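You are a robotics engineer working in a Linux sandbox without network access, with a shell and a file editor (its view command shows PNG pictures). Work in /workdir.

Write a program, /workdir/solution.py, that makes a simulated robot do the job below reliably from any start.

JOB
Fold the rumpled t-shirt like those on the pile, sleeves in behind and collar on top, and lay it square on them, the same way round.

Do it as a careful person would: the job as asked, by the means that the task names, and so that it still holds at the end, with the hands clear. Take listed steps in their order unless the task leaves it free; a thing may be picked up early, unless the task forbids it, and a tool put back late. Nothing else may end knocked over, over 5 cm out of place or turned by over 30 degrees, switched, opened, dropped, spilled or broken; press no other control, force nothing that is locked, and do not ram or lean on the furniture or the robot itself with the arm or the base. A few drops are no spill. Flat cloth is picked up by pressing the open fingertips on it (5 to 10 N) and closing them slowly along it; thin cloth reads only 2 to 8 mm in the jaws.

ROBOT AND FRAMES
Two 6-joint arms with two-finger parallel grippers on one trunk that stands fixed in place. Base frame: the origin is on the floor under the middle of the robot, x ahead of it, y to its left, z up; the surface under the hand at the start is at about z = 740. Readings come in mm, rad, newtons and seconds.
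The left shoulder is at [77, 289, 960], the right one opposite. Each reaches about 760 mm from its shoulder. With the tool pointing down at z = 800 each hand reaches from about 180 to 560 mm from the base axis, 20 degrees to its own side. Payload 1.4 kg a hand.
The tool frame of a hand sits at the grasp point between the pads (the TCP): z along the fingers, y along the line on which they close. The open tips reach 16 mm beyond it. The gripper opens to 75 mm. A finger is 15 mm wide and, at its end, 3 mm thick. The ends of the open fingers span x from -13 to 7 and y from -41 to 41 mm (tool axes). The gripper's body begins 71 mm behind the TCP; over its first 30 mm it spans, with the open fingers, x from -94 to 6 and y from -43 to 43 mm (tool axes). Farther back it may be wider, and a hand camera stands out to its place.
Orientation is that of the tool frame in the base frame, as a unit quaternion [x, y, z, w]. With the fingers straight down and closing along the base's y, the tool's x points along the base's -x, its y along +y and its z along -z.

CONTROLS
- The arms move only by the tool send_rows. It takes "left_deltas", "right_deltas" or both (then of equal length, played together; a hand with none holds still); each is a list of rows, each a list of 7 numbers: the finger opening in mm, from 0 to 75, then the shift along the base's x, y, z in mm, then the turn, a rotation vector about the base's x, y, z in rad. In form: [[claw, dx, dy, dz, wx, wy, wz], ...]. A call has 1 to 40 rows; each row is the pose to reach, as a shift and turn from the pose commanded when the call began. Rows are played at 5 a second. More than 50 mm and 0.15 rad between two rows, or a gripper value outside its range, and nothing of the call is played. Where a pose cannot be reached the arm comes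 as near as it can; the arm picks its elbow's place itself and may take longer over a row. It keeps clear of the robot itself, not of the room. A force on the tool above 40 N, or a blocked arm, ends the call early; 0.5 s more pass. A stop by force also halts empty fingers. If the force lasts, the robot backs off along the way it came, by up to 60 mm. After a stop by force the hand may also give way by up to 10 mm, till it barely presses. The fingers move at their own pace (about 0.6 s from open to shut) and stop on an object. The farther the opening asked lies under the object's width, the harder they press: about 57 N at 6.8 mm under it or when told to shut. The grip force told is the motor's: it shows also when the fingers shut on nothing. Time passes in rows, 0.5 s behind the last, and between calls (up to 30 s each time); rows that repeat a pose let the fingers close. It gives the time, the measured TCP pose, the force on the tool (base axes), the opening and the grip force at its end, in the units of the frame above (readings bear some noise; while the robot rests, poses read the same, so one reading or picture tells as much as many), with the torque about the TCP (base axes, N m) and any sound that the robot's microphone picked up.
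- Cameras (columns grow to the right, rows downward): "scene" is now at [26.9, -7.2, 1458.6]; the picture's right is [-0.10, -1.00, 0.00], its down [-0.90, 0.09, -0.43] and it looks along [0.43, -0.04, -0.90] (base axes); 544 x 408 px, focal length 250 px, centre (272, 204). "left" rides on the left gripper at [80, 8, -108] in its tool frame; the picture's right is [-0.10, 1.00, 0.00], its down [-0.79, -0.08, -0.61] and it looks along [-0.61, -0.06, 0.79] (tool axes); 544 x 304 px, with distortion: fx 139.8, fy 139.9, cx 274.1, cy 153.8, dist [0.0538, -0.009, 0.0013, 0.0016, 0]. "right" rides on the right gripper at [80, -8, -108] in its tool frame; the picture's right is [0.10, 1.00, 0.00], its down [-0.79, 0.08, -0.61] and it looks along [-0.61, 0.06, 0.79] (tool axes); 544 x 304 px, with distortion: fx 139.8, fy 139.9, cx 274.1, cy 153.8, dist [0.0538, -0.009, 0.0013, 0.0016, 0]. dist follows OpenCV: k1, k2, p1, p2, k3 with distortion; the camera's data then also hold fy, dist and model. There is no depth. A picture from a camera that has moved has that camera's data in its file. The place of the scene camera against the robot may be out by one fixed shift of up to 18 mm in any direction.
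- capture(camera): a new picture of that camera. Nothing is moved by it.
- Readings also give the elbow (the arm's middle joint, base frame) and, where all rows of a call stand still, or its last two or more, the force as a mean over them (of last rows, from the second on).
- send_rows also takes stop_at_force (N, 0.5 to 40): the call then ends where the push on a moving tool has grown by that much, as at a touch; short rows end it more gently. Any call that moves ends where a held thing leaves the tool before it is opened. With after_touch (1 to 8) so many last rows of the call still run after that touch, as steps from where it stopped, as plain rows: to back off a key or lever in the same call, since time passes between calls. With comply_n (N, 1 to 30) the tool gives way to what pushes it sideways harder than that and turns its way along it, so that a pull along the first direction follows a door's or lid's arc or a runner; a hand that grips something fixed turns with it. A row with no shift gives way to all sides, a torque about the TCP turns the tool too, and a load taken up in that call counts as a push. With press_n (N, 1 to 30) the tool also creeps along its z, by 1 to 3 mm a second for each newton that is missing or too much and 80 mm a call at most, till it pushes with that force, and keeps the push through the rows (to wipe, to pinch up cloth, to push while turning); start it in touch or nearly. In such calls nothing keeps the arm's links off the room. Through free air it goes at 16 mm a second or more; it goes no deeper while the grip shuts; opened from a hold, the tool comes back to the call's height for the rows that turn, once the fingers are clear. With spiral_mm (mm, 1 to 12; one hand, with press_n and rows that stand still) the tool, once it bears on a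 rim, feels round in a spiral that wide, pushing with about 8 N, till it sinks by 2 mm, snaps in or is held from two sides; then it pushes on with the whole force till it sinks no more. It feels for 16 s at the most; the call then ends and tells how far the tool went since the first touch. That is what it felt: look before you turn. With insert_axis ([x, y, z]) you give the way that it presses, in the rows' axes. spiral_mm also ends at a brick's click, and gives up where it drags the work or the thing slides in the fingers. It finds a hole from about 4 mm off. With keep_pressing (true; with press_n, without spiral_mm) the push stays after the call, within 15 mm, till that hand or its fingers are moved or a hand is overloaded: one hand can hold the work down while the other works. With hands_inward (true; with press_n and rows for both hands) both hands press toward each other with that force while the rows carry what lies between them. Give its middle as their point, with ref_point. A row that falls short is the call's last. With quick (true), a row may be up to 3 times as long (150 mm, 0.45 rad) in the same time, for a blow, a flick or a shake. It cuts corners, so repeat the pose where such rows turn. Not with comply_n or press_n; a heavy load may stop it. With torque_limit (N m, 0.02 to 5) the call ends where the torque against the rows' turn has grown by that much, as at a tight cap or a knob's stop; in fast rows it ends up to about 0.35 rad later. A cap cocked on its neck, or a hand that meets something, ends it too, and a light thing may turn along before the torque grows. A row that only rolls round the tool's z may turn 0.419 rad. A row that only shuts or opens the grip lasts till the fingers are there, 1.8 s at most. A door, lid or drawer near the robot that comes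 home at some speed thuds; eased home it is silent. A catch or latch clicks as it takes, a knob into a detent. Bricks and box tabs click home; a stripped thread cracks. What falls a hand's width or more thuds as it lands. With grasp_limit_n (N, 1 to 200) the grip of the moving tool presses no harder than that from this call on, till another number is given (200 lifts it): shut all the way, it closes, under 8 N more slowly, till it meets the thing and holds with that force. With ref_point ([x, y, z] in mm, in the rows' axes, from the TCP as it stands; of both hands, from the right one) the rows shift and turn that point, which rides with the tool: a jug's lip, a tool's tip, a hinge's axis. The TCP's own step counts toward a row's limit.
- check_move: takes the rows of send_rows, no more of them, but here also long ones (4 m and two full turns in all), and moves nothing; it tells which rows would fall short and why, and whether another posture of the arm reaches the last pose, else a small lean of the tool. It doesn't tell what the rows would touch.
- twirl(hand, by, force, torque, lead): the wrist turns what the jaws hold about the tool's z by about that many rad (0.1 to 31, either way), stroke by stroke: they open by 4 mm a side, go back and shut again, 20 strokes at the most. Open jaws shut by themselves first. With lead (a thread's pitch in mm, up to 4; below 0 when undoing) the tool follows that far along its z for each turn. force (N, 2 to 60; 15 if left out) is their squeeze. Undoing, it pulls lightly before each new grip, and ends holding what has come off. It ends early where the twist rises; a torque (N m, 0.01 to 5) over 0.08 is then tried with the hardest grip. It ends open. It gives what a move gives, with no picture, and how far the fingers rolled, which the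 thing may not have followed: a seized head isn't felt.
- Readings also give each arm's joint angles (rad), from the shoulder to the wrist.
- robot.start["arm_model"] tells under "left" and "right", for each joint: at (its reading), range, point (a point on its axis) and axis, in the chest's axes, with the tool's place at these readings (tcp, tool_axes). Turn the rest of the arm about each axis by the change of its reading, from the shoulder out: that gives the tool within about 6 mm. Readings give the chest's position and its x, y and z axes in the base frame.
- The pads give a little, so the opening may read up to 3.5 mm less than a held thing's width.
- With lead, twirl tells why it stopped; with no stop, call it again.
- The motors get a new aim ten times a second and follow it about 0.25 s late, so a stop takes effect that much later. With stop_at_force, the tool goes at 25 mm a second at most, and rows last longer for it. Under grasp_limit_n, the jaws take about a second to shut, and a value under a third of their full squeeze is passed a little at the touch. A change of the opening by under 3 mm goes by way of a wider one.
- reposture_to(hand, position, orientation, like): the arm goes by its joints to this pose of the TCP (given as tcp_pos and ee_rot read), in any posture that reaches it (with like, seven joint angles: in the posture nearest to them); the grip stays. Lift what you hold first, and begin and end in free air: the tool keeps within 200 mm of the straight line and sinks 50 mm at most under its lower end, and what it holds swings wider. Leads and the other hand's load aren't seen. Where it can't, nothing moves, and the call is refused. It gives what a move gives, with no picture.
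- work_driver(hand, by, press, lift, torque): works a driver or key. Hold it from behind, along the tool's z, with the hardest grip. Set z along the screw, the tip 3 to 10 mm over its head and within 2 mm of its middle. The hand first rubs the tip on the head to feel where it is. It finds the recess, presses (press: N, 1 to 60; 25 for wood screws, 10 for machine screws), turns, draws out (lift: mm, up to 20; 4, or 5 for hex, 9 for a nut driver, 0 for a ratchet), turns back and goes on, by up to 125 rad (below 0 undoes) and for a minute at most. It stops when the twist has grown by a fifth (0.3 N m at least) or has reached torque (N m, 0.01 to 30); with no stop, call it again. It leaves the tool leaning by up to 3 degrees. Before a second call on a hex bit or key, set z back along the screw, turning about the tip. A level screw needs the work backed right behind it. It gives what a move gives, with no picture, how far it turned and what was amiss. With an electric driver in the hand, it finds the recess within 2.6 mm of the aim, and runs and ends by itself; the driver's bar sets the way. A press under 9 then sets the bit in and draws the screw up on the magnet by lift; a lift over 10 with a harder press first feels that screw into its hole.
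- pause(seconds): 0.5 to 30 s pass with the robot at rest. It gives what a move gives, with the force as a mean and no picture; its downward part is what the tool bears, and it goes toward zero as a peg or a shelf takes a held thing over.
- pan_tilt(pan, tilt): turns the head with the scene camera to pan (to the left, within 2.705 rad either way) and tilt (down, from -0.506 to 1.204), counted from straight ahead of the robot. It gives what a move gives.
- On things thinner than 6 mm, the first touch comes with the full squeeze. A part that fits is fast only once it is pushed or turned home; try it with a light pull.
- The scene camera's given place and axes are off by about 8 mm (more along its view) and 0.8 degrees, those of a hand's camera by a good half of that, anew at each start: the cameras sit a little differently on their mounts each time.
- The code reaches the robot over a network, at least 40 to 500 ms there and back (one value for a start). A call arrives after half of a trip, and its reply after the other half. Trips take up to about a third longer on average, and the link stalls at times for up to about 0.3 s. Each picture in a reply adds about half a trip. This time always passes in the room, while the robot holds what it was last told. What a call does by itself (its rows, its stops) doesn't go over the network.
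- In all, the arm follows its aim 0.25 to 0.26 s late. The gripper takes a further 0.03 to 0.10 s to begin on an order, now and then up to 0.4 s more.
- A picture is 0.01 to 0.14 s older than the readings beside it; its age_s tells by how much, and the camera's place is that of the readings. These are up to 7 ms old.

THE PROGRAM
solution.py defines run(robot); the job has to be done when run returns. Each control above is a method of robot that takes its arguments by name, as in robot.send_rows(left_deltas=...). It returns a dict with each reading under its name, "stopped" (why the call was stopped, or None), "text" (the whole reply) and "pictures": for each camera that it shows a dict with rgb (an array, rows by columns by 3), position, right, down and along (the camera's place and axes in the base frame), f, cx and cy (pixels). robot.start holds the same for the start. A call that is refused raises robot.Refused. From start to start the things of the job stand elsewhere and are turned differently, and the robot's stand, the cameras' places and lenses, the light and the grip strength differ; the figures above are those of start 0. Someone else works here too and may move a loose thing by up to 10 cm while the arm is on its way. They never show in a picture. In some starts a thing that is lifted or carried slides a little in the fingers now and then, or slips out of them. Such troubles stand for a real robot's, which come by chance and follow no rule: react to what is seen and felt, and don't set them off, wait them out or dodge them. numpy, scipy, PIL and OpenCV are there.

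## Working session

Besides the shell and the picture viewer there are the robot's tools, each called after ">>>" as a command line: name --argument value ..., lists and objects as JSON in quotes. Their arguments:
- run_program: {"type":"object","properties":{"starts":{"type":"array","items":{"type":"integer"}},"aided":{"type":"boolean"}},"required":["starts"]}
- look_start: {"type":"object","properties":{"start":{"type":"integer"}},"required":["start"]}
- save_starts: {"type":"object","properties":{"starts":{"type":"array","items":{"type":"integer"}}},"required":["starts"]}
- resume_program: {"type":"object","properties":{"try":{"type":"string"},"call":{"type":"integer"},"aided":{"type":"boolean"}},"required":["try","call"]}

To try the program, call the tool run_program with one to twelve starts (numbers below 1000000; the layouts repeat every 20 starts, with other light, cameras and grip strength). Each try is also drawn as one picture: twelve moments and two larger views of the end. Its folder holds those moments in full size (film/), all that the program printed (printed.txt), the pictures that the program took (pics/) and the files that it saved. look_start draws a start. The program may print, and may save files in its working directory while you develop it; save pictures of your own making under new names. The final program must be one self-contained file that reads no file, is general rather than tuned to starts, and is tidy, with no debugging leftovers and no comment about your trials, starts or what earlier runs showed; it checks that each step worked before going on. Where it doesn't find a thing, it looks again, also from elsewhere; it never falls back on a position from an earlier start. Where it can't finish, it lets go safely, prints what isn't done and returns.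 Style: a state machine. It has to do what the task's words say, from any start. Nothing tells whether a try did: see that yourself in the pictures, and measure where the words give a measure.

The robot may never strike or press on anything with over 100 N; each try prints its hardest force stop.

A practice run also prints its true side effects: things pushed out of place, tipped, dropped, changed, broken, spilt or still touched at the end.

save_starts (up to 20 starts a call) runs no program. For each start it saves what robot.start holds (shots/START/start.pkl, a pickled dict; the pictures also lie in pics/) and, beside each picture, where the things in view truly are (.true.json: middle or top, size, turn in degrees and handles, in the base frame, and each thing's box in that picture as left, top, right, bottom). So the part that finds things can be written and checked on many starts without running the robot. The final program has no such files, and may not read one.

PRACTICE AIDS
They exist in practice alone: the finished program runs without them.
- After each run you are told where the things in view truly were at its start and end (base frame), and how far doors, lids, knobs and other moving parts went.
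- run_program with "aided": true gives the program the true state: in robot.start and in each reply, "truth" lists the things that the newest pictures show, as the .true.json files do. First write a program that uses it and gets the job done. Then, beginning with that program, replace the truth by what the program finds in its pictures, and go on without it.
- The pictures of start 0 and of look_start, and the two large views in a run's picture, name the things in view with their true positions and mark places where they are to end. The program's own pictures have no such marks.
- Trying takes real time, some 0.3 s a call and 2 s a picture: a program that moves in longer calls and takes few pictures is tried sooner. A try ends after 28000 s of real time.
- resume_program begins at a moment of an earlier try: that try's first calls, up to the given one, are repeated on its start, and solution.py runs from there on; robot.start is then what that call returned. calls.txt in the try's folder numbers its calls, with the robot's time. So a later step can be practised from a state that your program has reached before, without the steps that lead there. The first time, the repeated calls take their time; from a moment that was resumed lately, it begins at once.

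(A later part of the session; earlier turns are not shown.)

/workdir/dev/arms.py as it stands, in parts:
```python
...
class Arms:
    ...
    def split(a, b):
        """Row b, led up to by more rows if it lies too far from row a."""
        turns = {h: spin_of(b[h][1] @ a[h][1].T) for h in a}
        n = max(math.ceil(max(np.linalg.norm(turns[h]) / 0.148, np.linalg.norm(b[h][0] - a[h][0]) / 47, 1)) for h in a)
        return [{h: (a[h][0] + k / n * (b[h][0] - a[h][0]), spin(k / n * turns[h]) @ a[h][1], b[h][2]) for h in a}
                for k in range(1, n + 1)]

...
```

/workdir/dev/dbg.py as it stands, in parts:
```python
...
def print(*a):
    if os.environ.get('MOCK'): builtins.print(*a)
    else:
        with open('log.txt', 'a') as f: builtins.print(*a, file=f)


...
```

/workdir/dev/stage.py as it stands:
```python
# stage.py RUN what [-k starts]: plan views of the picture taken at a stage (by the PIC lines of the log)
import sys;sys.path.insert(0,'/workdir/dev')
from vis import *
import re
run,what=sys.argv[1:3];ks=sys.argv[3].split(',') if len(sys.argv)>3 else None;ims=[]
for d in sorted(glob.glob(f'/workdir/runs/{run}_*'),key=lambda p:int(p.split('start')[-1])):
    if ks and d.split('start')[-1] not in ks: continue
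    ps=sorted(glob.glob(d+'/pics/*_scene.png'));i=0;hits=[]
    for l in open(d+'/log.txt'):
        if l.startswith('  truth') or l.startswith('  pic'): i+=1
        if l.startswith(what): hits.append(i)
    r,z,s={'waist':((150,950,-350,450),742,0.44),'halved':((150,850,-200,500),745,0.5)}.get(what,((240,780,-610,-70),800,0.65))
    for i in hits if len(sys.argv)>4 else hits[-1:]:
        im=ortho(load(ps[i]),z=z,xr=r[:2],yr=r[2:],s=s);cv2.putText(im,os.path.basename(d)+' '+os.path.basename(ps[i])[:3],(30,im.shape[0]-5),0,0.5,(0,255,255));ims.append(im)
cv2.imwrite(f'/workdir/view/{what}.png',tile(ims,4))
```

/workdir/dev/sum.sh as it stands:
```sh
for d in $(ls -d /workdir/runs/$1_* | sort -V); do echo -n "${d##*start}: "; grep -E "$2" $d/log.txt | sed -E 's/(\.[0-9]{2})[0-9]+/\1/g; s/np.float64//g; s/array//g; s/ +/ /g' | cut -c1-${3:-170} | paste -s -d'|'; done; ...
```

View /workdir/view/FINAL.png

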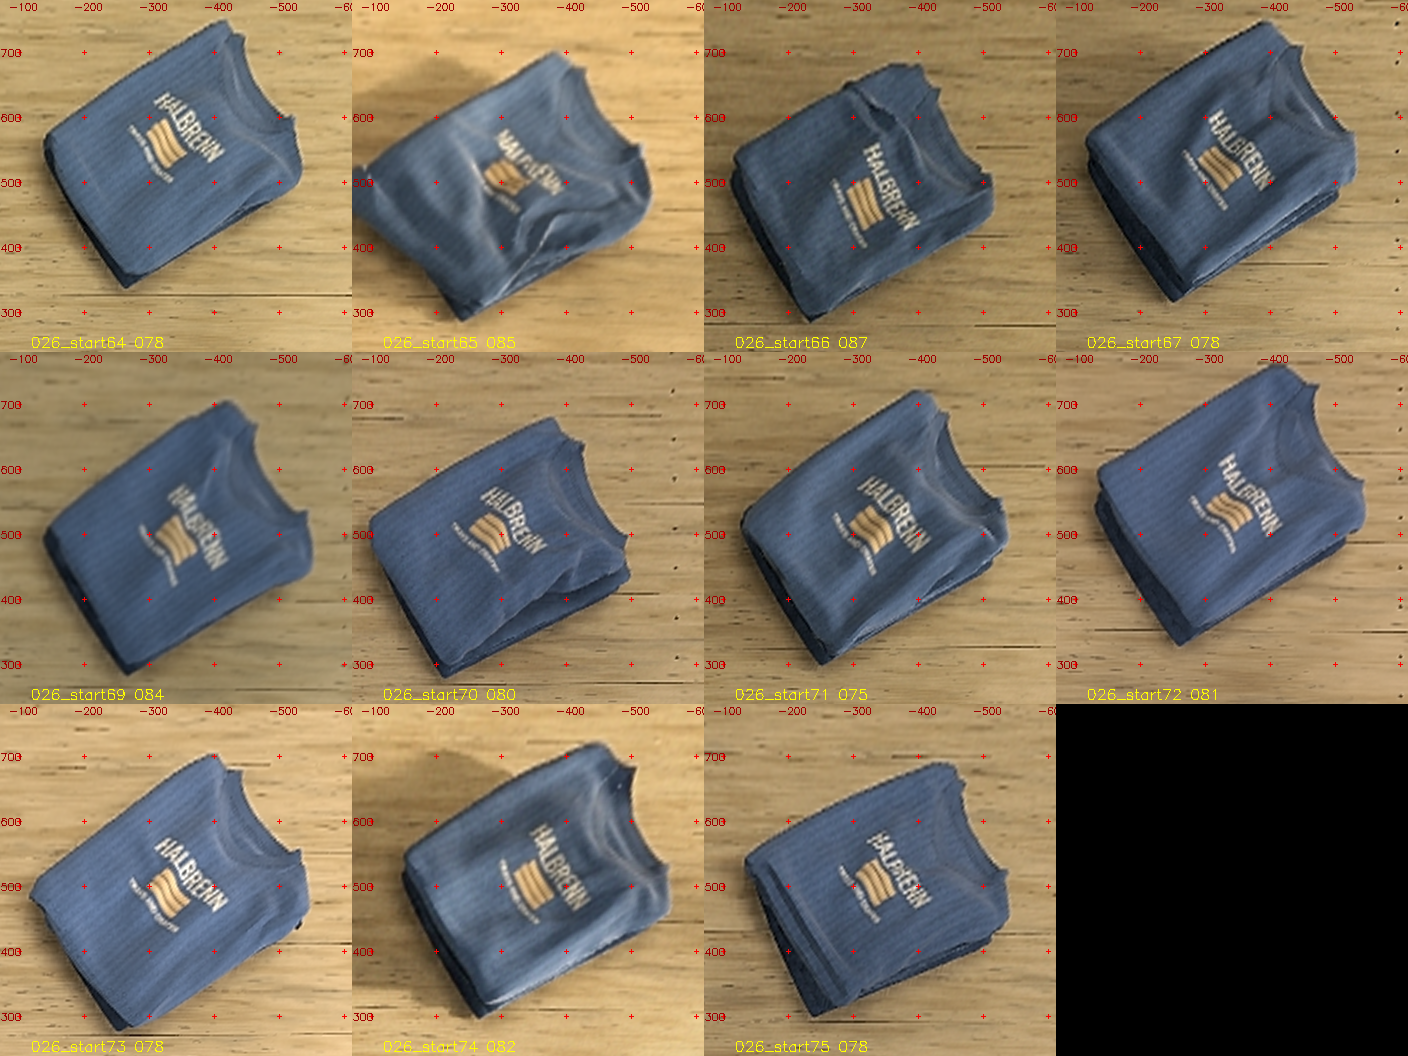

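View /workdir/view/halved.png

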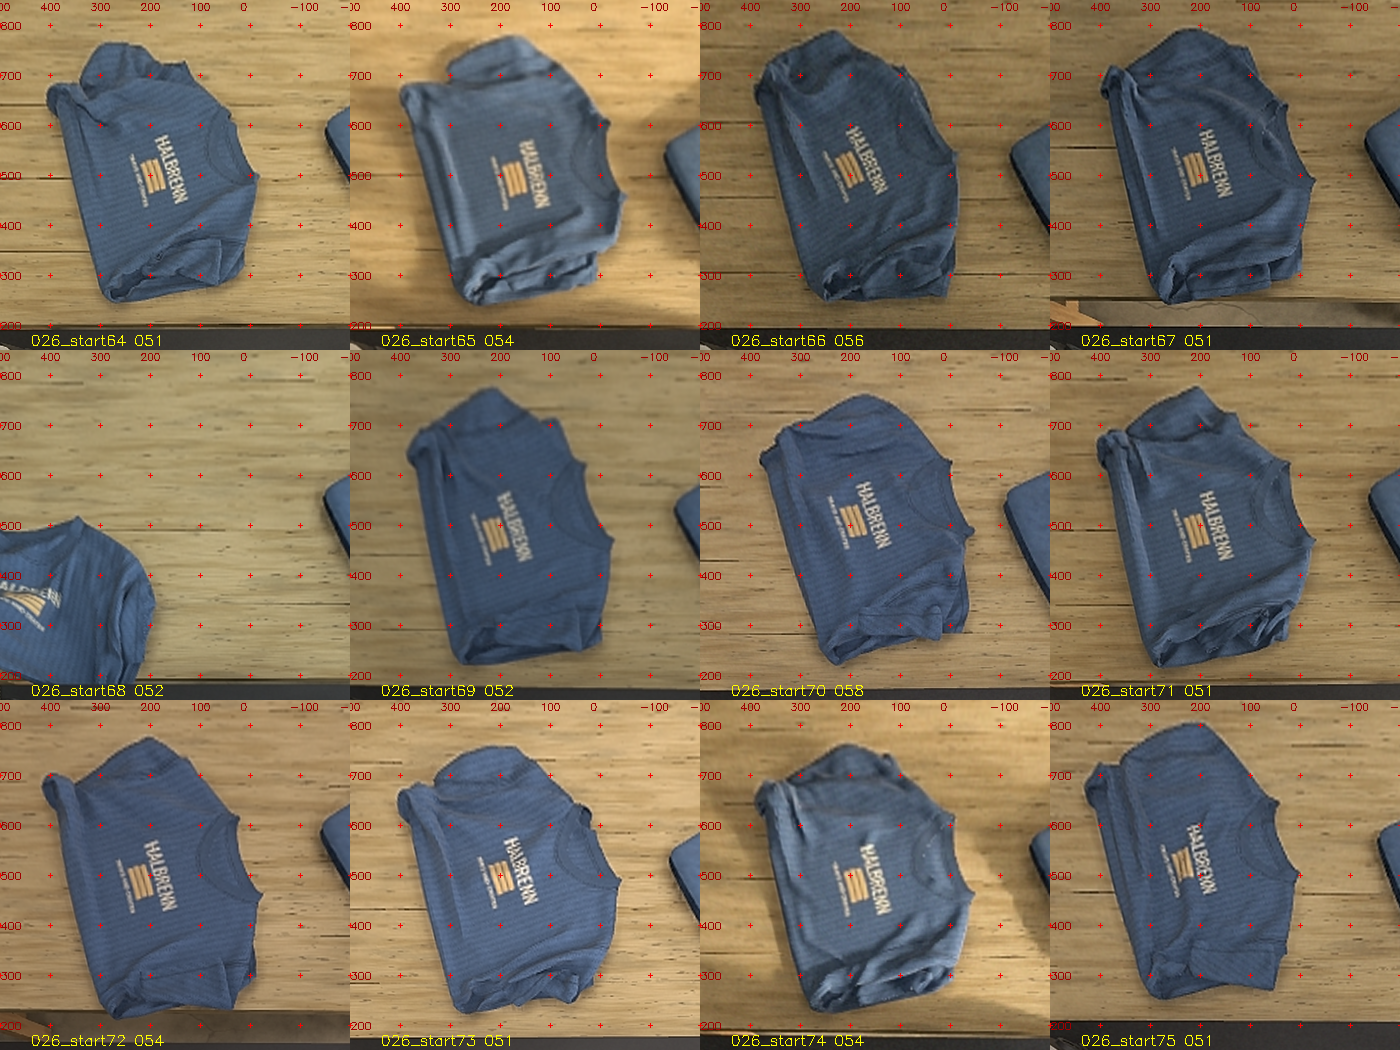

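```bash
cd /workdir && cat runs/026_start68/calls.txt | cut -c1-150 | sed -n 18,40p; ls runs/026_start68/pics | tr '\n' ' '; head -42 runs/026_start68/log.txt | grep -v PILE | cut -c1-220
```

```text
18 34.8 s send_rows
19 37.3 s send_rows
20 37.5 s capture
21 41.2 s send_rows
22 41.4 s capture
23 41.6 s capture
24 41.9 s capture
25 43.7 s send_rows
26 54.1 s send_rows
27 55.9 s send_rows
28 62.2 s send_rows
29 67.3 s send_rows
30 73.7 s send_rows
31 75.0 s send_rows
32 77.1 s send_rows
33 80.5 s send_rows
34 80.7 s capture
35 85.3 s send_rows
36 90.2 s send_rows
37 91.1 s send_rows
38 92.6 s send_rows
39 96.0 s send_rows
40 96.2 s capture
000_left.json 000_left.png 000_right.json 000_right.png 000_scene.json 000_scene.png 003_scene.json 003_scene.png 004_left.json 004_left.png 005_right.json 005_right.png 008_scene.json 008_scene.png 009_left.json 009_left.png 010_right.json 010_right.png 020_left.json 020_left.png 021_right.json 021_right.png 025_scene.json 025_scene.png 027_scene.json 027_scene.png 028_left.json 028_left.png 029_right.json 029_right.png 044_scene.json 044_scene.png 052_scene.json 052_scene.png 053_scene.json 053_scene.png VAR 5 {'path': 1, 'lin': 9, 'aside': 9}
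  truth [[680, 104, 742], [597, -326, 742], [276, -74, 741], [328, -74, 751]] neck [343, 172, 747] top 791.0 corners [[745, -107, 745], [378, 244, 758], [265, -71, 751], [597, -326, 742]] centre [445.0, 0.0, 753.0]
LOOK [ 466.2 -561.4] -0.07 t 3.9
mounts {'left': array([-1. , -3.5,  2.5]), 'right': array([1., 1., 6.])}
  truth [[680, 104, 742], [597, -326, 742], [276, -74, 741], [328, -74, 751]] neck [343, 172, 747] top 791.0 corners [[745, -107, 745], [378, 244, 758], [265, -71, 751], [597, -326, 742]] centre [445.0, 0.0, 753.0]
  moved 0.0
  reg l [0. 0.] [ -8.4 -10.5] 1.0
  reg r [-5.5 -8.3] [  6.5 -16.5] 1.0
  CAMLOW left 752 [675.7  64.2 755. ]
press l [675  64 755] err [0 3 2] F [0 0 2] open 60.0 0.1
press r [ 603 -289  755] err [-2  0  2] F [0 0 2] open 60.0 0.1
  CAMLOW left 752 [675.7  64.2 755. ]
closed l [693  55 754] err [0 0 0] F [-8  2  9] open 2.2 57.9
closed r [ 609 -287  740] err [0 0 0] F [0 0 8] open 3.4 50.7
  CAMLOW left 755 [675.7  64.2 775. ]
up l [675  64 775] err [ -8   2 -17] F [ 8 -3  0] open 2.2 58.0
up r [ 603 -289  775] err [  0   0 -12] F [ 0  0 -1] open 3.4 50.7
  truth [[282, 214, 768], [283, -214, 752], [772, -195, 746], [723, 205, 741]] neck [571, -46, 742] top 788.0 corners [[769, -259, 750], [725, 229, 747], [260, 227, 754], [254, -209, 751]] centre [542.0, -10.0, 750.0]
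LOOK [ 466.2 -561.5] -0.07 t 37.3
  reg l [-2.6 -9.4] [-1.  -1.7] 1.0
  reg r [  3.9 -10.4] [  2.6 -12.4] 1.0
waist [253.8  -6. ] 0.0 1.3 {'left': 192.0, 'right': 229.0} 270 [435.5 -25.9]
  truth [[282, 214, 768], [283, -214, 752], [772, -195, 746], [723, 205, 741]] neck [571, -46, 742] top 788.0 corners [[769, -259, 750], [725, 229, 747], [260, 227, 754], [254, -209, 751]] centre [542.0, -10.0, 750.0]
  moved 4.0
  reg l [-1.4 -6.1] [-2.8 -3.9] 1.0
  reg r [  3.  -12.8] [ 11.6 -14.2] 1.0
press l [546 157 755] err [-21   9 -13] F [-4  1 11] open 59.7 0.0
press r [ 523 -192  755] err [-5 -3 -4] F [2 0 0] open 59.8 0.1
closed l [526 161 741] err [0 0 0] F [ 5 -2 10] open 6.8 7.2
closed r [ 515 -188  741] err [0 0 0] F [3 2 9] open 3.2 39.4
up l [546 157 775] err [-1  2 -8] F [-2  0 -1] open 4.4 57.8
up r [ 523 -192  775] err [ 0 -2 -9] F [ 7  1 -2] open 3.2 39.0
```

View /workdir/runs/026_start68/film.png

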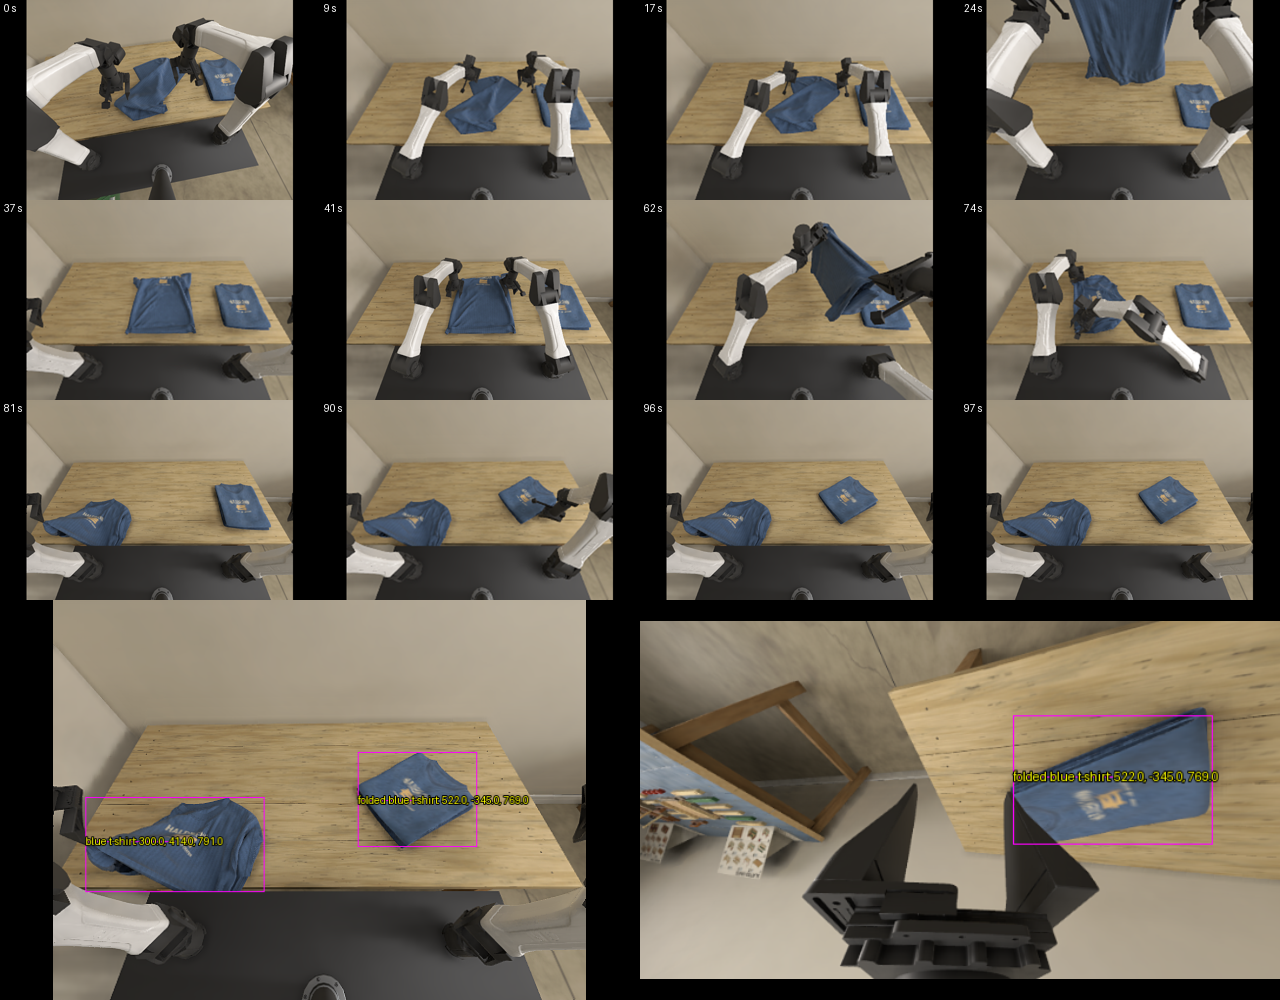

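```bash
cd /workdir && for r in 024 025 026; do sh dev/sum.sh $r "^waist|^halved|^hang span" 130; done; python3 dev/stage.py 026 waist; for k in 70; do grep -vE "CAMLOW" runs/026_start$k/log.txt | cut -c1-200 | uniq; done
```

```text
40: waist [231.2 13. ] 0.02 1.9 {'left': 228.0, 'right': 231.0} 269 [431.1 -1.3]|hang span 396.71|halved [455. 359.1] -1.32 stray 0.8 print 151 collar [377.1 8. ] -0.1 6.8 chest 225 seams [235.0, 249.0]
41: waist [242. -4.] 0.05 1.4 {'left': 215.0, 'right': 238.0} 254 [402.7 -10.7]|hang span 396.60|halved [455.8 321.2] -1.33 stray 1.2 print 137 collar [346.3 26. ] -0.2 8.1 chest 209 seams [231.0, 239.0]
42: waist [258.5 5. ] -0.01 2.7 {'left': 217.0, 'right': 222.0} 273 [439.1 -25.3]|hang span 386.35|halved [431.3 323.8] -1.29 stray 1.0 print 166 collar [375.1 -20. ] 0.07 3.0 chest 208 seams [242.0, 217.0]
43: waist [259. 7.] 0.06 4.0 {'left': 208.0, 'right': 224.0} 259 [412.7 -30.4]|hang span 380.50|halved [429.4 344.4] -1.39 stray 1.5 print 159 collar [376.9 12. ] -0.11 6.1 chest 217 seams [215.0, 233.0]
44: waist [256.1 -10. ] -0.0 2.5 {'left': 224.0, 'right': 245.0} 269 [432.1 -22. ]|hang span 406.78|halved [475.9 339.1] -1.38 stray 1.1 print 160 collar [380.6 0. ] -0.04 5.6 chest 220 seams [233.0, 249.0]
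45: waist [238.2 6. ] 0.05 2.1 {'left': 218.0, 'right': 234.0} 261 [416.1 -19.6]|hang span 406.68|halved [437.4 347.1] -1.32 stray 1.2 print 150 collar [363.2 14. ] -0.12 5.2 chest 213 seams [231.0, 243.0]
46: waist [279. -10.] 0.03 1.4 {'left': 229.0, 'right': 222.0} 260 [413.2 5.6]|hang span 400.67|halved [472.7 317.3] -1.3 stray 0.8 print 155 collar [371.3 18. ] -0.14 7.5 chest 215 seams [239.0, 252.0]
47: waist [240.5 -21. ] 0.04 2.6 {'left': 231.0, 'right': 249.0} 266 [425.6 -10.8]|hang span 407.83|halved [468. 323.7] -1.31 stray 0.9 print 153 collar [369.3 18. ] -0.15 4.5 chest 215 seams [241.0, 260.0]
48: waist [266.8 13. ] -0.0 3.1 {'left': 218.0, 'right': 239.0} 269 [432.9 -19.7]|hang span 407.35|halved [491.7 357.9] -1.33 stray 2.1 print 136 collar [342.9 14. ] -0.15 4.1 chest 206 seams [244.0, 260.0]
49: waist [269.5 26. ] -0.01 2.1 {'left': 211.0, 'right': 234.0} 261 [415.3 -28.9]|hang span 399.20|halved [462.1 335.6] -1.38 stray 1.2 print 142 collar [346.4 30. ] -0.17 3.9 chest 203 seams [245.0, 249.0]
50: waist [253.5 64. ] 0.02 2.1 {'left': 213.0, 'right': 232.0} 259 [411.6 1.9]|hang span 394.65|halved [457.6 322.2] -1.26 stray 0.7 print 141 collar [356.9 22. ] -0.1 6.0 chest 215 seams [221.0, 252.0]
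51: waist [253.8 11. ] 0.06 2.7 {'left': 209.0, 'right': 258.0} 260 [414.7 -35. ]|hang span 395.02|halved [443.1 360. ] -1.34 stray 1.2 print 155 collar [368.2 14. ] -0.14 5.0 chest 213 seams [245.0, 252.0]
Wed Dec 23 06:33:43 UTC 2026
52: waist [229.3 17. ] 0.04 3.7 {'left': 215.0, 'right': 251.0} 257 [417.4 -21.8]|hang span 406|halved [466.2 371.4] -1.41 stray 0.4 print 135 collar [346.5 20. ] -0.23 5.2 chest 210 seams [267.0, 266.0]
53: waist [268.8 12. ] 0.06 3.9 {'left': 208.0, 'right': 252.0} 249 [406.2 -44.9]|hang span 406|halved [452.1 361.4] -1.35 stray 1.5 print 164 collar [389. 4.] -0.0 4.1 chest 224 seams [252.0, 243.0]
54: waist [257.8 3. ] 0.02 1.4 {'left': 216.0, 'right': 243.0} 261 [423. -17.1]|hang span 406|halved [461.4 346.3] -1.3 stray 0.6 print 154 collar [370.2 12. ] -0.06 6.2 chest 215 seams [226.0, 236.0]
55: waist [290.2 -4. ] 0.04 0.9 {'left': 233.0, 'right': 251.0} 269 [434.7 -14.4]|hang span 412.51|halved [484.2 355.4] -1.28 stray 0.7 print 156 collar [380.5 12. ] -0.11 4.7 chest 223 seams [255.0, 259.0]|halved [394.9 300.9] -1.5 stray 1.4 print 159 collar [379.4 20. ] -0.16 4.3 chest 219 seams [249.0, 196.0]
56: waist [266.6 10. ] 0.03 1.6 {'left': 212.0, 'right': 241.0} 268 [432.6 -21.5]|hang span 406|halved [489.6 351.2] -1.32 stray 1.3 print 143 collar [361.7 22. ] -0.19 5.6 chest 218 seams [230.0, 249.0]
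57: waist [250.5 -10. ] 0.05 1.6 {'left': 200.0, 'right': 247.0} 255 [413.9 -19.5]|hang span 406|halved [478.7 339.3] -1.31 stray 1.5 print 126 collar [328. 36.] -0.27 3.1 chest 201 seams [214.0, 254.0]
58: waist [268.5 -13. ] 0.04 2.9 {'left': 209.0, 'right': 233.0} 275 [442.5 -16.5]|hang span 406|halved [476.3 324.9] -1.31 stray 0.5 print 132 collar [345.8 36. ] -0.27 4.0 chest 213 seams [227.0, 245.0]
59: waist [245.1 -25. ] 0.03 1.2 {'left': 212.0, 'right': 222.0} 255 [414.5 -10.6]|hang span 406|halved [446.2 321.8] -1.3 stray 1.2 print 158 collar [360.5 30. ] -0.23 11.8 chest 201 seams [222.0, 240.0]
60: waist [266.2 -5. ] 0.02 1.1 {'left': 236.0, 'right': 239.0} 264 [427.3 -3.7]|hang span 412.43|halved [485.7 354.4] -1.31 stray 0.7 print 135 collar [356.7 12. ] -0.14 5.7 chest 220 seams [259.0, 258.0]|halved [413.8 307.6] -1.6 stray 2.2 print 143 collar [363. 18.] -0.17 5.5 chest 219 seams [278.0, 221.0]
61: waist [266.2 -12. ] -0.0 1.8 {'left': 202.0, 'right': 223.0} 259 [419.8 0.7]|hang span 406|halved [497.9 320.8] -1.28 stray 0.8 print 132 collar [332.8 36. ] -0.21 2.3 chest 200 seams [213.0, 257.0]|halved [463.4 300.9] -1.39 stray 0.5 print 143 collar [333.3 36. ] -0.22 5.0 chest 189 seams [215.0, 234.0]
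62: waist [249.6 1. ] -0.01 1.1 {'left': 225.0, 'right': 239.0} 275 [442.4 -21.8]|hang span 406|halved [455.8 333.9] -1.33 stray 1.0 print 145 collar [358.6 18. ] -0.16 6.9 chest 213 seams [251.0, 239.0]
63: waist [254. -14.] 0.03 2.7 {'left': 204.0, 'right': 246.0} 258 [418.4 -32.4]|hang span 406|halved [458.4 333.2] -1.4 stray 1.3 print 147 collar [357.4 20. ] -0.12 5.0 chest 209 seams [220.0, 242.0]|halved [371.1 306.4] -1.48 stray 1.3 print 151 collar [358.5 12. ] -0.08 5.3 chest 207 seams [245.0, 210.0]
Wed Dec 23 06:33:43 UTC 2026
64: waist [262.3 14. ] 0.01 2.0 {'left': 203.0, 'right': 235.0} 257 [417.5 -26.7]|hang span 406|halved [460.6 349.1] -1.34 stray 0.9 print 160 collar [358.3 18. ] -0.16 10.0 chest 197 seams [219.0, 232.0]
65: waist [267.7 4. ] 0.01 0.8 {'left': 216.0, 'right': 226.0} 260 [420.8 -22.1]|hang span 406|halved [445.4 339.3] -1.31 stray 0.8 print 175 collar [384.8 -12. ] 0.03 3.9 chest 209 seams [237.0, 228.0]
66: waist [268.1 3. ] 0.02 2.0 {'left': 234.0, 'right': 209.0} 259 [419.9 10.7]|hang span 406|halved [475.3 341.4] -1.33 stray 0.7 print 145 collar [347.8 56. ] -0.24 5.9 chest 202 seams [255.0, 248.0]
67: waist [259.9 23. ] 0.04 1.2 {'left': 225.0, 'right': 249.0} 259 [419.9 -16.5]|hang span 413.96|halved [477.8 350.5] -1.34 stray 0.6 print 146 collar [365.1 8. ] -0.13 4.9 chest 218 seams [232.0, 253.0]
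68: waist [253.8 -6. ] 0.0 1.3 {'left': 192.0, 'right': 229.0} 270 [435.5 -25.9]|hang span 406|halved [302.3 440.7] 0.02 stray 78.5 print 45 collar [205.6 -18. ] -0.14 6.6 chest 160 seams [292.0, 251.0]
69: waist [252.4 29. ] -0.0 2.4 {'left': 207.0, 'right': 240.0} 265 [428.8 -31.3]|hang span 406|halved [455.1 343. ] -1.38 stray 1.0 print 137 collar [353.4 24. ] -0.18 4.4 chest 216 seams [242.0, 248.0]
70: waist [250. 59.] 0.04 1.7 {'left': 207.0, 'right': 228.0} 265 [428.1 9.8]|hang span 406|halved [466.6 328.4] -1.28 stray 1.0 print 142 collar [365.2 -4. ] -0.04 9.5 chest 222 seams [215.0, 262.0]
71: waist [254.3 10. ] 0.08 1.5 {'left': 210.0, 'right': 255.0} 258 [418. -41.6]|hang span 406|halved [457.2 358.4] -1.38 stray 1.2 print 155 collar [375.8 12. ] -0.12 5.3 chest 220 seams [229.0, 257.0]
72: waist [234.6 8. ] 0.01 3.5 {'left': 228.0, 'right': 249.0} 267 [431.4 -19.2]|hang span 424.36|halved [455.2 357.7] -1.36 stray 1.4 print 142 collar [367.9 6. ] -0.08 4.2 chest 224 seams [229.0, 259.0]
73: waist [252.4 -7. ] 0.05 4.1 {'left': 215.0, 'right': 243.0} 250 [407.3 -10.7]|hang span 410.71|halved [458.3 352.1] -1.34 stray 1.2 print 159 collar [381.5 10. ] -0.16 9.0 chest 221 seams [220.0, 249.0]
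74: waist [253.3 -4. ] 0.05 0.7 {'left': 214.0, 'right': 258.0} 265 [428.1 -36.3]|hang span 406|halved [445.6 341.1] -1.35 stray 1.1 print 157 collar [382.9 8. ] -0.02 4.5 chest 225 seams [239.0, 237.0]
75: waist [277.8 19. ] 0.05 1.9 {'left': 207.0, 'right': 247.0} 260 [422.1 -32.5]|hang span 406|halved [482.7 373.9] -1.3 stray 1.6 print 145 collar [362.5 0. ] -0.05 6.1 chest 216 seams [236.0, 252.0]
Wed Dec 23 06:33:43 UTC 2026
VAR 10 {'path': 1, 'lin': 9, 'aside': 9}
  truth [[596, 245, 742], [569, -192, 742], [218, 16, 741], [270, 23, 751]] neck [253, 269, 747] top 791.0 corners [[687, 45, 745], [278, 345, 758], [207, 17, 751], [569, -192, 742]] centre [377.0, 11
  PILE [([419, -412, 769], -6.0), ([423, -425, 749], -9.0)]
LOOK [ 413.1 -424.9] -0.12 t 4.3
mounts {'left': array([-2. , -3. , 12.5]), 'right': array([2.5, 2.5, 1. ])}
  truth [[596, 245, 742], [569, -192, 742], [218, 16, 741], [270, 23, 751]] neck [253, 269, 747] top 791.0 corners [[687, 45, 745], [278, 345, 758], [207, 17, 751], [569, -192, 742]] centre [377.0, 11
  PILE [([419, -412, 769], -6.0), ([423, -425, 749], -9.0)]
  moved 0.0
  PILE [([419, -412, 769], -6.0), ([423, -425, 749], -9.0)]
  reg l [0. 0.] [-3.4 -7.4] 1.0
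  PILE [([419, -412, 769], -6.0), ([423, -425, 749], -9.0)]
  reg r [-2.5 -6. ] [-13.8 -15.2] 1.0
press l [580 209 755] err [-2  1  4] F [ 0 -1  1] open 60.1 0.1
press r [ 575 -148  755] err [-3 -2  2] F [-1  0  1] open 60.1 0.0
closed l [583 204 740] err [0 0 0] F [ 4 -1  9] open 3.0 45.7
closed r [ 575 -147  747] err [0 0 0] F [ 0  0 11] open 3.3 57.5
up l [580 209 775] err [ -1   1 -11] F [ 0 -1 -2] open 2.6 45.6
up r [ 575 -148  775] err [ 5  2 -3] F [-4 -1  1] open 3.3 58.2
  PILE [([419, -412, 769], -6.0), ([423, -425, 749], -9.0)]
  truth [[298, 294, 753], [294, -162, 744], [707, -168, 741], [637, 303, 741]] neck [619, 109, 742] top 790.0 corners [[733, -163, 748], [743, 290, 765], [264, 288, 751], [259, -154, 753]] centre [542
  PILE [([419, -412, 769], -6.0), ([423, -425, 749], -9.0)]
LOOK [ 413.  -424.9] -0.12 t 43.7
  reg l [-5.6 -8.3] [-5.9 -3.4] 0.99
  reg r [-10.4 -12.4] [-11.5 -23.9] 1.0
waist [250.  59.] 0.04 1.7 {'left': 207.0, 'right': 228.0} 265 [428.1   9.8]
  truth [[298, 294, 753], [294, -162, 744], [707, -168, 741], [637, 303, 741]] neck [619, 109, 742] top 790.0 corners [[733, -163, 748], [743, 290, 765], [264, 288, 751], [259, -154, 753]] centre [542
  PILE [([419, -412, 769], -6.0), ([423, -425, 749], -9.0)]
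  moved 0.0
  PILE [([419, -412, 769], -6.0), ([423, -425, 749], -9.0)]
  reg l [-5.5 -6.7] [-7.1 -4.5] 1.0
  PILE [([419, -412, 769], -6.0), ([423, -425, 749], -9.0)]
  reg r [-11.1 -16.8] [-14.6 -20.5] 1.0
press l [519 251 755] err [-4  7 -4] F [-1  0  1] open 61.1 0.1
press r [ 541 -113  755] err [-3 -3 -4] F [0 0 1] open 60.1 0.0
closed l [514 253 742] err [0 0 0] F [ 6 -1 11] open 4.0 58.3
closed r [ 536 -111  745] err [0 0 0] F [0 0 8] open 3.3 39.0
up l [519 251 775] err [  2   1 -10] F [ 1  0 -3] open 4.0 58.1
up r [ 541 -113  775] err [  1   0 -10] F [ 1  0 -1] open 3.0 39.2
hang l [ 680  -86 1180] err [  0   1 -10] F [-5  1  0] open 3.6 57.7
hang r [ 294 -214 1180] err [ 5 -3 -3] F [0 0 0] open 3.0 39.2
hang span 406
  GAP 16 [3 1 9] [651.1 354.9 827. ] [255. 266. 827.]
  truth [[684, 109, 742], [306, -6, 742], [309, 25, 767], [674, 203, 753]] neck [554, -5, 742] top 786.0 corners [[755, 158, 752], [645, 377, 749], [228, 230, 756], [294, -12, 742]] centre [496.0, 172
  PILE [([419, -412, 769], -6.0), ([423, -425, 749], -9.0)]
LOOK [ 413.1 -424.9] -0.12 t 88.4
STROKE 1 51 0.01 26 -> [ 409.4 -451. ] -0.19
push0 r [ 497 -231  759] err [ 1 -6 -2] F [0 0 2] open 3.6 0.0
push1 r [ 499 -306  759] err [ 5 -1 -6] F [-5  1  1] open 3.6 0.0
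  truth [[684, 109, 742], [306, -6, 742], [309, 25, 767], [674, 203, 753]] neck [554, -5, 742] top 786.0 corners [[755, 158, 752], [645, 377, 749], [228, 230, 756], [294, -12, 742]] centre [496.0, 172
  PILE [([411, -443, 769], -14.0), ([416, -442, 749], -14.0)]
LOOK [ 405.8 -456.7] -0.24 t 101.7
STROKE -1 -95 0.0 148 -> [ 489.9 -338.1] -1.0
push0 r [ 283 -594  754] err [ 0 -4 -2] F [0 0 2] open 4.6 0.0
push1 r [ 339 -311  754] err [-3 -6 -7] F [-3  0  2] open 4.6 0.0
  truth [[684, 109, 742], [306, -6, 742], [309, 25, 767], [674, 203, 753]] neck [554, -5, 742] top 786.0 corners [[755, 158, 752], [645, 377, 749], [228, 230, 756], [294, -12, 742]] centre [496.0, 172
  PILE [([507, -311, 769], -64.0), ([496, -313, 749], -63.0)]
LOOK [ 501.3 -320.4] -1.09 t 116.0
halved [466.6 328.4] -1.28 stray 1.0 print 142 collar [365.2  -4. ] -0.04 9.5 chest 222 seams [215.0, 262.0]
  truth [[684, 109, 742], [306, -6, 742], [309, 25, 767], [674, 203, 753]] neck [554, -5, 742] top 786.0 corners [[755, 158, 752], [645, 377, 749], [228, 230, 756], [294, -12, 742]] centre [496.0, 172
  PILE [([507, -311, 769], -64.0), ([496, -313, 749], -63.0)]
  moved 0.0
  PILE [([507, -311, 769], -64.0), ([496, -313, 749], -63.0)]
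  reg l [-5.6 -7. ] [ 3.3 -8.6] 1.0
  PILE [([507, -311, 769], -64.0), ([496, -313, 749], -63.0)]
  reg r [ -9.6 -16.5] [ -9.9 -27.6] 0.91
press l [353 275 755] err [-2  4 -5] F [0 0 1] open 66.3 0.0
press r [413  53 755] err [ 0 -6 -2] F [-4 -5  7] open 74.2 0.1
  NOTE ['stopped in row 17 (right hand): the held thing left the tool; the commanded pose is now the measured one']
stop l [364 274 742] err [0 0 0] F [0 1 4] open 7.6 0.0
stop r [420  57 751] err [0 0 0] F [-1 -1  3] open 7.9 9.7
closed l [365 275 742] err [0 0 0] F [-2  0  4] open 2.3 40.3
closed r [420  58 751] err [0 0 0] F [5 2 4] open 4.6 57.6
up l [353 275 810] err [ 1  0 -2] F [-1  0 -2] open 2.3 40.3
up r [413  53 810] err [ 0  0 -5] F [ 0  0 -2] open 4.6 57.7
hang l [ 355 -194 1289] err [-1  1 -6] F [-2  6 -6] open 2.3 38.9
hang r [ 489 -400 1286] err [-1 -1 -4] F [-3  3 -6] open 4.3 58.2
laid l [ 316 -214  805] err [-1  4  0] F [0 0 1] open 2.3 39.5
laid r [ 451 -421  802] err [-3  0 -6] F [0 0 2] open 4.3 58.1
  truth [[597, -365, 784], [552, -371, 792], [569, -329, 799], [451, -335, 784]] neck [571, -440, 781] top 829.0 corners [[689, -373, 790], [515, -88, 809], [307, -207, 799], [508, -492, 781]] centre 
  PILE [([507, -311, 769], -64.0), ([496, -313, 749], -63.0)]
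PACKET Packet(far=array([-13.8,  -6.5]), beyond=array([-31.8,  -5.7,  -2. ,  -0.8]), creases=5.874771595001221, shift=array([ 9.4, 15. ])) with [-170.8   16. ] [4. 4.]
  PILE [([507, -311, 769], -64.0), ([496, -313, 749], -63.0)]
  truth [[597, -365, 784], [553, -371, 792], [570, -329, 799], [451, -335, 784]] neck [572, -440, 781] top 830.0 corners [[690, -372, 789], [519, -86, 807], [304, -204, 802], [510, -493, 783]] centre 
  PILE [([507, -311, 769], -64.0), ([496, -313, 749], -63.0)]
FINAL Packet(far=array([-12.3,  -6.7]), beyond=array([-31.8,  -5. ,  -3.4,  -0.4]), creases=5.834196090698242, shift=array([ 8.3, 16.6]))
STROKE 1 -117 -0.09 141 -> [ 415. -425.] -0.11
push0 r [ 620 -114  759] err [-1 -1  0] F [-7 -2  0] open 3.6 0.1
push1 r [ 326 -255  759] err [-2  4 -6] F [ 3  2 -1] open 3.6 0.2
  truth [[537, -385, 783], [517, -424, 793], [492, -387, 799], [430, -489, 784]] neck [586, -447, 781] top 829.0 corners [[595, -311, 789], [264, -290, 807], [237, -532, 801], [597, -527, 783]] centre
  PILE [([442, -429, 769], -8.0), ([445, -431, 749], -10.0)]
STACK [ 431.7 -454.1] -0.15 321 262 home [ 413.1 -424.9] -0.12
```

View /workdir/view/waist.png

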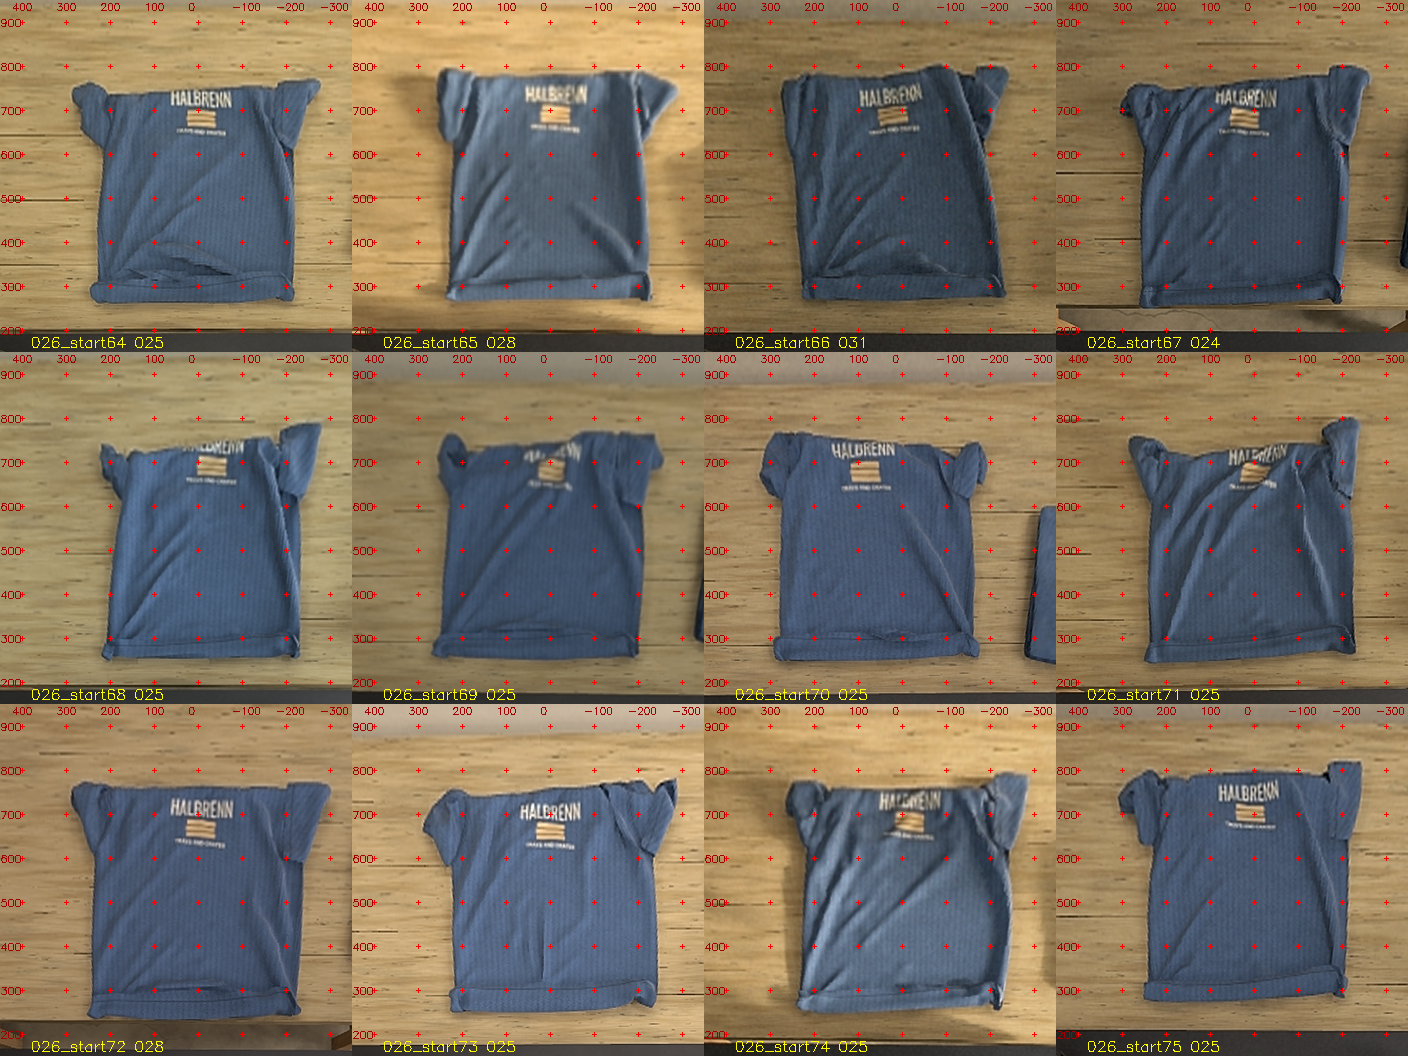

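```bash
cd /workdir && cat > dev/t_hem.py <<'EOF'
import sys,re,glob,numpy as np
num=lambda s:[float(x) for x in re.findall(r'-?\d+\.?\d*',s.replace('float64',''))]
f=lambda v:','.join('%4d'%round(x) for x in v)
X=[]
for run in sys.argv[1:]:
  for d in sorted(glob.glob(f'/workdir/runs/{run}_*'),key=lambda p:int(p.split('start')[-1])):
    T=None;H=None;ups=[];W=None;fin=None;cl={}
    for l in open(d+'/log.txt'):
        if l.startswith('  PILE'): P=num(l)
        if l.startswith('  truth'): T=num(l)
        if l.startswith('LOOK'): E=num(l);off=np.array(E[:2])-P[:2]
        if l.startswith('waist'): W=num(l)
        if l.startswith('halved'): H=num(l);TH=T;ups=[];o=off
        if l.startswith('closed'): cl[l[7]]=num(l)[:2]
        if l.startswith('up r'): ups.append(num(l)[9])
        if l.startswith('FINAL'):
            a=np.radians(P[3]);R=np.array([[np.cos(a),np.sin(a)],[-np.sin(a),np.cos(a)]]);fin=[R@(np.array(T[i:i+2])-P[:2]) for i in (0,3,12)]
    if not H or fin is None: continue
    a=H[2];R=np.array([[np.cos(a),np.sin(a)],[-np.sin(a),np.cos(a)]]);loc=lambda p:R@(np.array(p[:2])+o-H[:2])
    print(d[-11:],'pf',int(H[4]),'L',f(H[5:7]),'ahead',W[6],W[7:9],'hemfar',f(loc(TH[0:2])),'hemnear',f(loc(TH[3:5])),'neck',f(loc(TH[12:14])),'pinch',f(loc(cl['l'])),f(loc(cl['r'])),ups,'final hem',f(fin[1]),'neck',f(fin[2]))
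EOF
python3 dev/t_hem.py 022 023 025 026
```

```text
Traceback (most recent call last):
  File "/workdir/dev/t_hem.py", line 20, in <module>
    print(d[-11:],'pf',int(H[4]),'L',f(H[5:7]),'ahead',W[6],W[7:9],'hemfar',f(loc(TH[0:2])),'hemnear',f(loc(TH[3:5])),'neck',f(loc(TH[12:14])),'pinch',f(loc(cl['l'])),f(loc(cl['r'])),ups,'final hem',f(fin[1]),'neck',f(fin[2]))
                                                       ~^^^
IndexError: list index out of range
```

```bash
cd /workdir && sed -i "s/W\[6\],W\[7:9\]/f(W[6:9])/" dev/t_hem.py && python3 dev/t_hem.py 021 022 025 026
```

```text
022_start22 pf 162 L  362,  12 ahead  hemfar  236, 195 hemnear  278,-243 neck  344,  13 pinch   39,-145  275,-123 [4.9] final hem   58, -39 neck  159, -22
022_start24 pf 115 L  348,  64 ahead  hemfar  172, 263 hemnear  177,-168 neck  169, 108 pinch -105, -53  122, -19 [8.1] final hem  104, -15 neck  155, -25
022_start25 pf 161 L  375,  20 ahead  hemfar  277, 190 hemnear  296,-244 neck  368,  17 pinch   42,-141  273,-130 [6.2] final hem   80, -18 neck  165,   7
022_start29 pf 136 L  345,  24 ahead  hemfar  271, 189 hemnear  310,-249 neck  320,  22 pinch   38,-139  279,-130 [6.1] final hem  122, -41 neck  171, -27
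022_start30 pf 142 L  351,  28 ahead  hemfar  300, 206 hemnear  313,-265 neck  338,   4 pinch   41,-151  249,-107 [5.8] final hem  -95,  58 neck  173, -43
022_start33 pf 150 L  373,  16 ahead  hemfar  279, 217 hemnear  295,-252 neck  354,  17 pinch   33,-153  281,-139 [8.3] final hem   89, -59 neck  167,  -2
022_start35 pf 132 L  329,  42 ahead  hemfar  271, 163 hemnear  281,-250 neck  306,  28 pinch   15,-136  262,-127 [5.3] final hem   85, -26 neck  154,  -2
022_start38 pf 126 L  344,   2 ahead  hemfar  109, 324 hemnear  141,-126 neck  147, 125 pinch -143, -24   97, -17 [6.0] final hem  127, -62 neck  146,  -7
022_start39 pf 147 L  358,  20 ahead  hemfar  275, 216 hemnear  303,-251 neck  343,  18 pinch   43,-139  255,-104 [4.4] final hem   75,  20 neck  147,  -6
025_start52 pf 135 L  346,  20 ahead  257, 417, -22 hemfar  129, 231 hemnear  171,-157 neck  202,  77 pinch  -91, -68  138, -63 [8.2] final hem   90,  -3 neck  149, -19
025_start53 pf 164 L  389,   4 ahead  249, 406, -45 hemfar  268, 209 hemnear  295,-229 neck  371,  -1 pinch   38,-146  281,-148 [5.9] final hem   64, -49 neck  168, -11
025_start54 pf 154 L  370,  12 ahead  261, 423, -17 hemfar  267, 213 hemnear  280,-233 neck  351,  14 pinch   24,-149  268,-138 [7.9] final hem   74, -57 neck  163,   4
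025_start56 pf 143 L  362,  22 ahead  268, 433, -22 hemfar  281, 183 hemnear  281,-248 neck  341,  16 pinch   29,-132  265,-114 [5.3] final hem   75,  20 neck  157, -25
025_start57 pf 126 L  328,  36 ahead  255, 414, -20 hemfar  238, 169 hemnear  287,-247 neck  311,  25 pinch   33,-131  260, -95 [6.1] final hem   68,   7 neck  146, -38
025_start58 pf 132 L  346,  36 ahead  275, 442, -16 hemfar   72, 256 hemnear   89,-142 neck  135, 124 pinch -156, -30   73,  -3 [5.1] final hem   62,   4 neck  151, -26
025_start59 pf 158 L  360,  30 ahead  255, 414, -11 hemfar  238, 169 hemnear  277,-240 neck  345,  35 pinch   24,-145  250,-118 [3.5, 5.8] final hem   52,   0 neck  152, -28
025_start60 pf 143 L  363,  18 ahead  264, 427,  -4 hemfar   57, 236 hemnear  117,-150 neck  149,  56 pinch -166, -93   58, -92 [4.3] final hem   44,  32 neck  140,  13
025_start61 pf 143 L  333,  36 ahead  259, 420,   1 hemfar  282, 189 hemnear  271,-219 neck  324,  23 pinch   40,-144  260,-103 [5.1] final hem   41,  30 neck  141, -10
025_start62 pf 145 L  359,  18 ahead  275, 442, -22 hemfar  253, 185 hemnear  295,-231 neck  342,  11 pinch   53,-139  278,-123 [5.5] final hem   85, -32 neck  162, -28
025_start63 pf 151 L  358,  12 ahead  258, 418, -32 hemfar  281, 218 hemnear  316,-229 neck  347,  15 pinch   52,-141  290,-135 [5.7] final hem   59, -62 neck  151, -14
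026_start64 pf 160 L  358,  18 ahead  257, 418, -27 hemfar  118, 266 hemnear  125,-141 neck  198, 114 pinch -108, -52  125, -56 [4.7] final hem   68, -67 neck  155,  13
026_start65 pf 175 L  385, -12 ahead  260, 421, -22 hemfar  253, 190 hemnear  274,-236 neck  364, -19 pinch   35,-138  259,-151 [4.9] final hem -115, 107 neck  164,  20
026_start66 pf 145 L  348,  56 ahead  259, 420,  11 hemfar  298, 139 hemnear  277,-286 neck  327,  45 pinch   33,-138  250,-121 [3.8, 7.7] final hem   54,  20 neck  145, -17
026_start67 pf 146 L  365,   8 ahead  259, 420, -16 hemfar  288, 191 hemnear  295,-243 neck  348,  -2 pinch   25,-132  266,-141 [7.8] final hem  121, -16 neck  170,  -5
026_start69 pf 137 L  353,  24 ahead  265, 429, -31 hemfar  289, 167 hemnear  299,-256 neck  333,  13 pinch   35,-136  282,-153 [8.3] final hem  107, -39 neck  157,  -6
026_start70 pf 142 L  365,  -4 ahead  265, 428,  10 hemfar  280, 137 hemnear  282,-258 neck  352, -20 pinch   29,-121  253,-130 [4.6] final hem   74,  15 neck  144,   2
026_start71 pf 155 L  376,  12 ahead  258, 418, -42 hemfar  269, 195 hemnear  292,-240 neck  361,  17 pinch   46,-114  274,-132 [5.8] final hem   74, -42 neck  151,   6
026_start72 pf 142 L  368,   6 ahead  267, 431, -19 hemfar  159, 278 hemnear  183,-156 neck  223,  79 pinch  -88, -43  143, -64 [6.1] final hem  112, -32 neck  163,  -6
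026_start73 pf 159 L  382,  10 ahead  250, 407, -11 hemfar  255, 185 hemnear  289,-246 neck  370,  16 pinch   47,-140  279,-155 [5.5] final hem   78, -49 neck  159,  19
026_start74 pf 157 L  383,   8 ahead  265, 428, -36 hemfar  284, 207 hemnear  301,-233 neck  366,   3 pinch   24,-139  276,-149 [6.3] final hem   87, -61 neck  169,  -8
026_start75 pf 145 L  362,   0 ahead  260, 422, -32 hemfar  202, 140 hemnear  271,-227 neck  341,  -7 pinch   27,-139  261,-151 [5.5] final hem   80, -39 neck  155,  15
```

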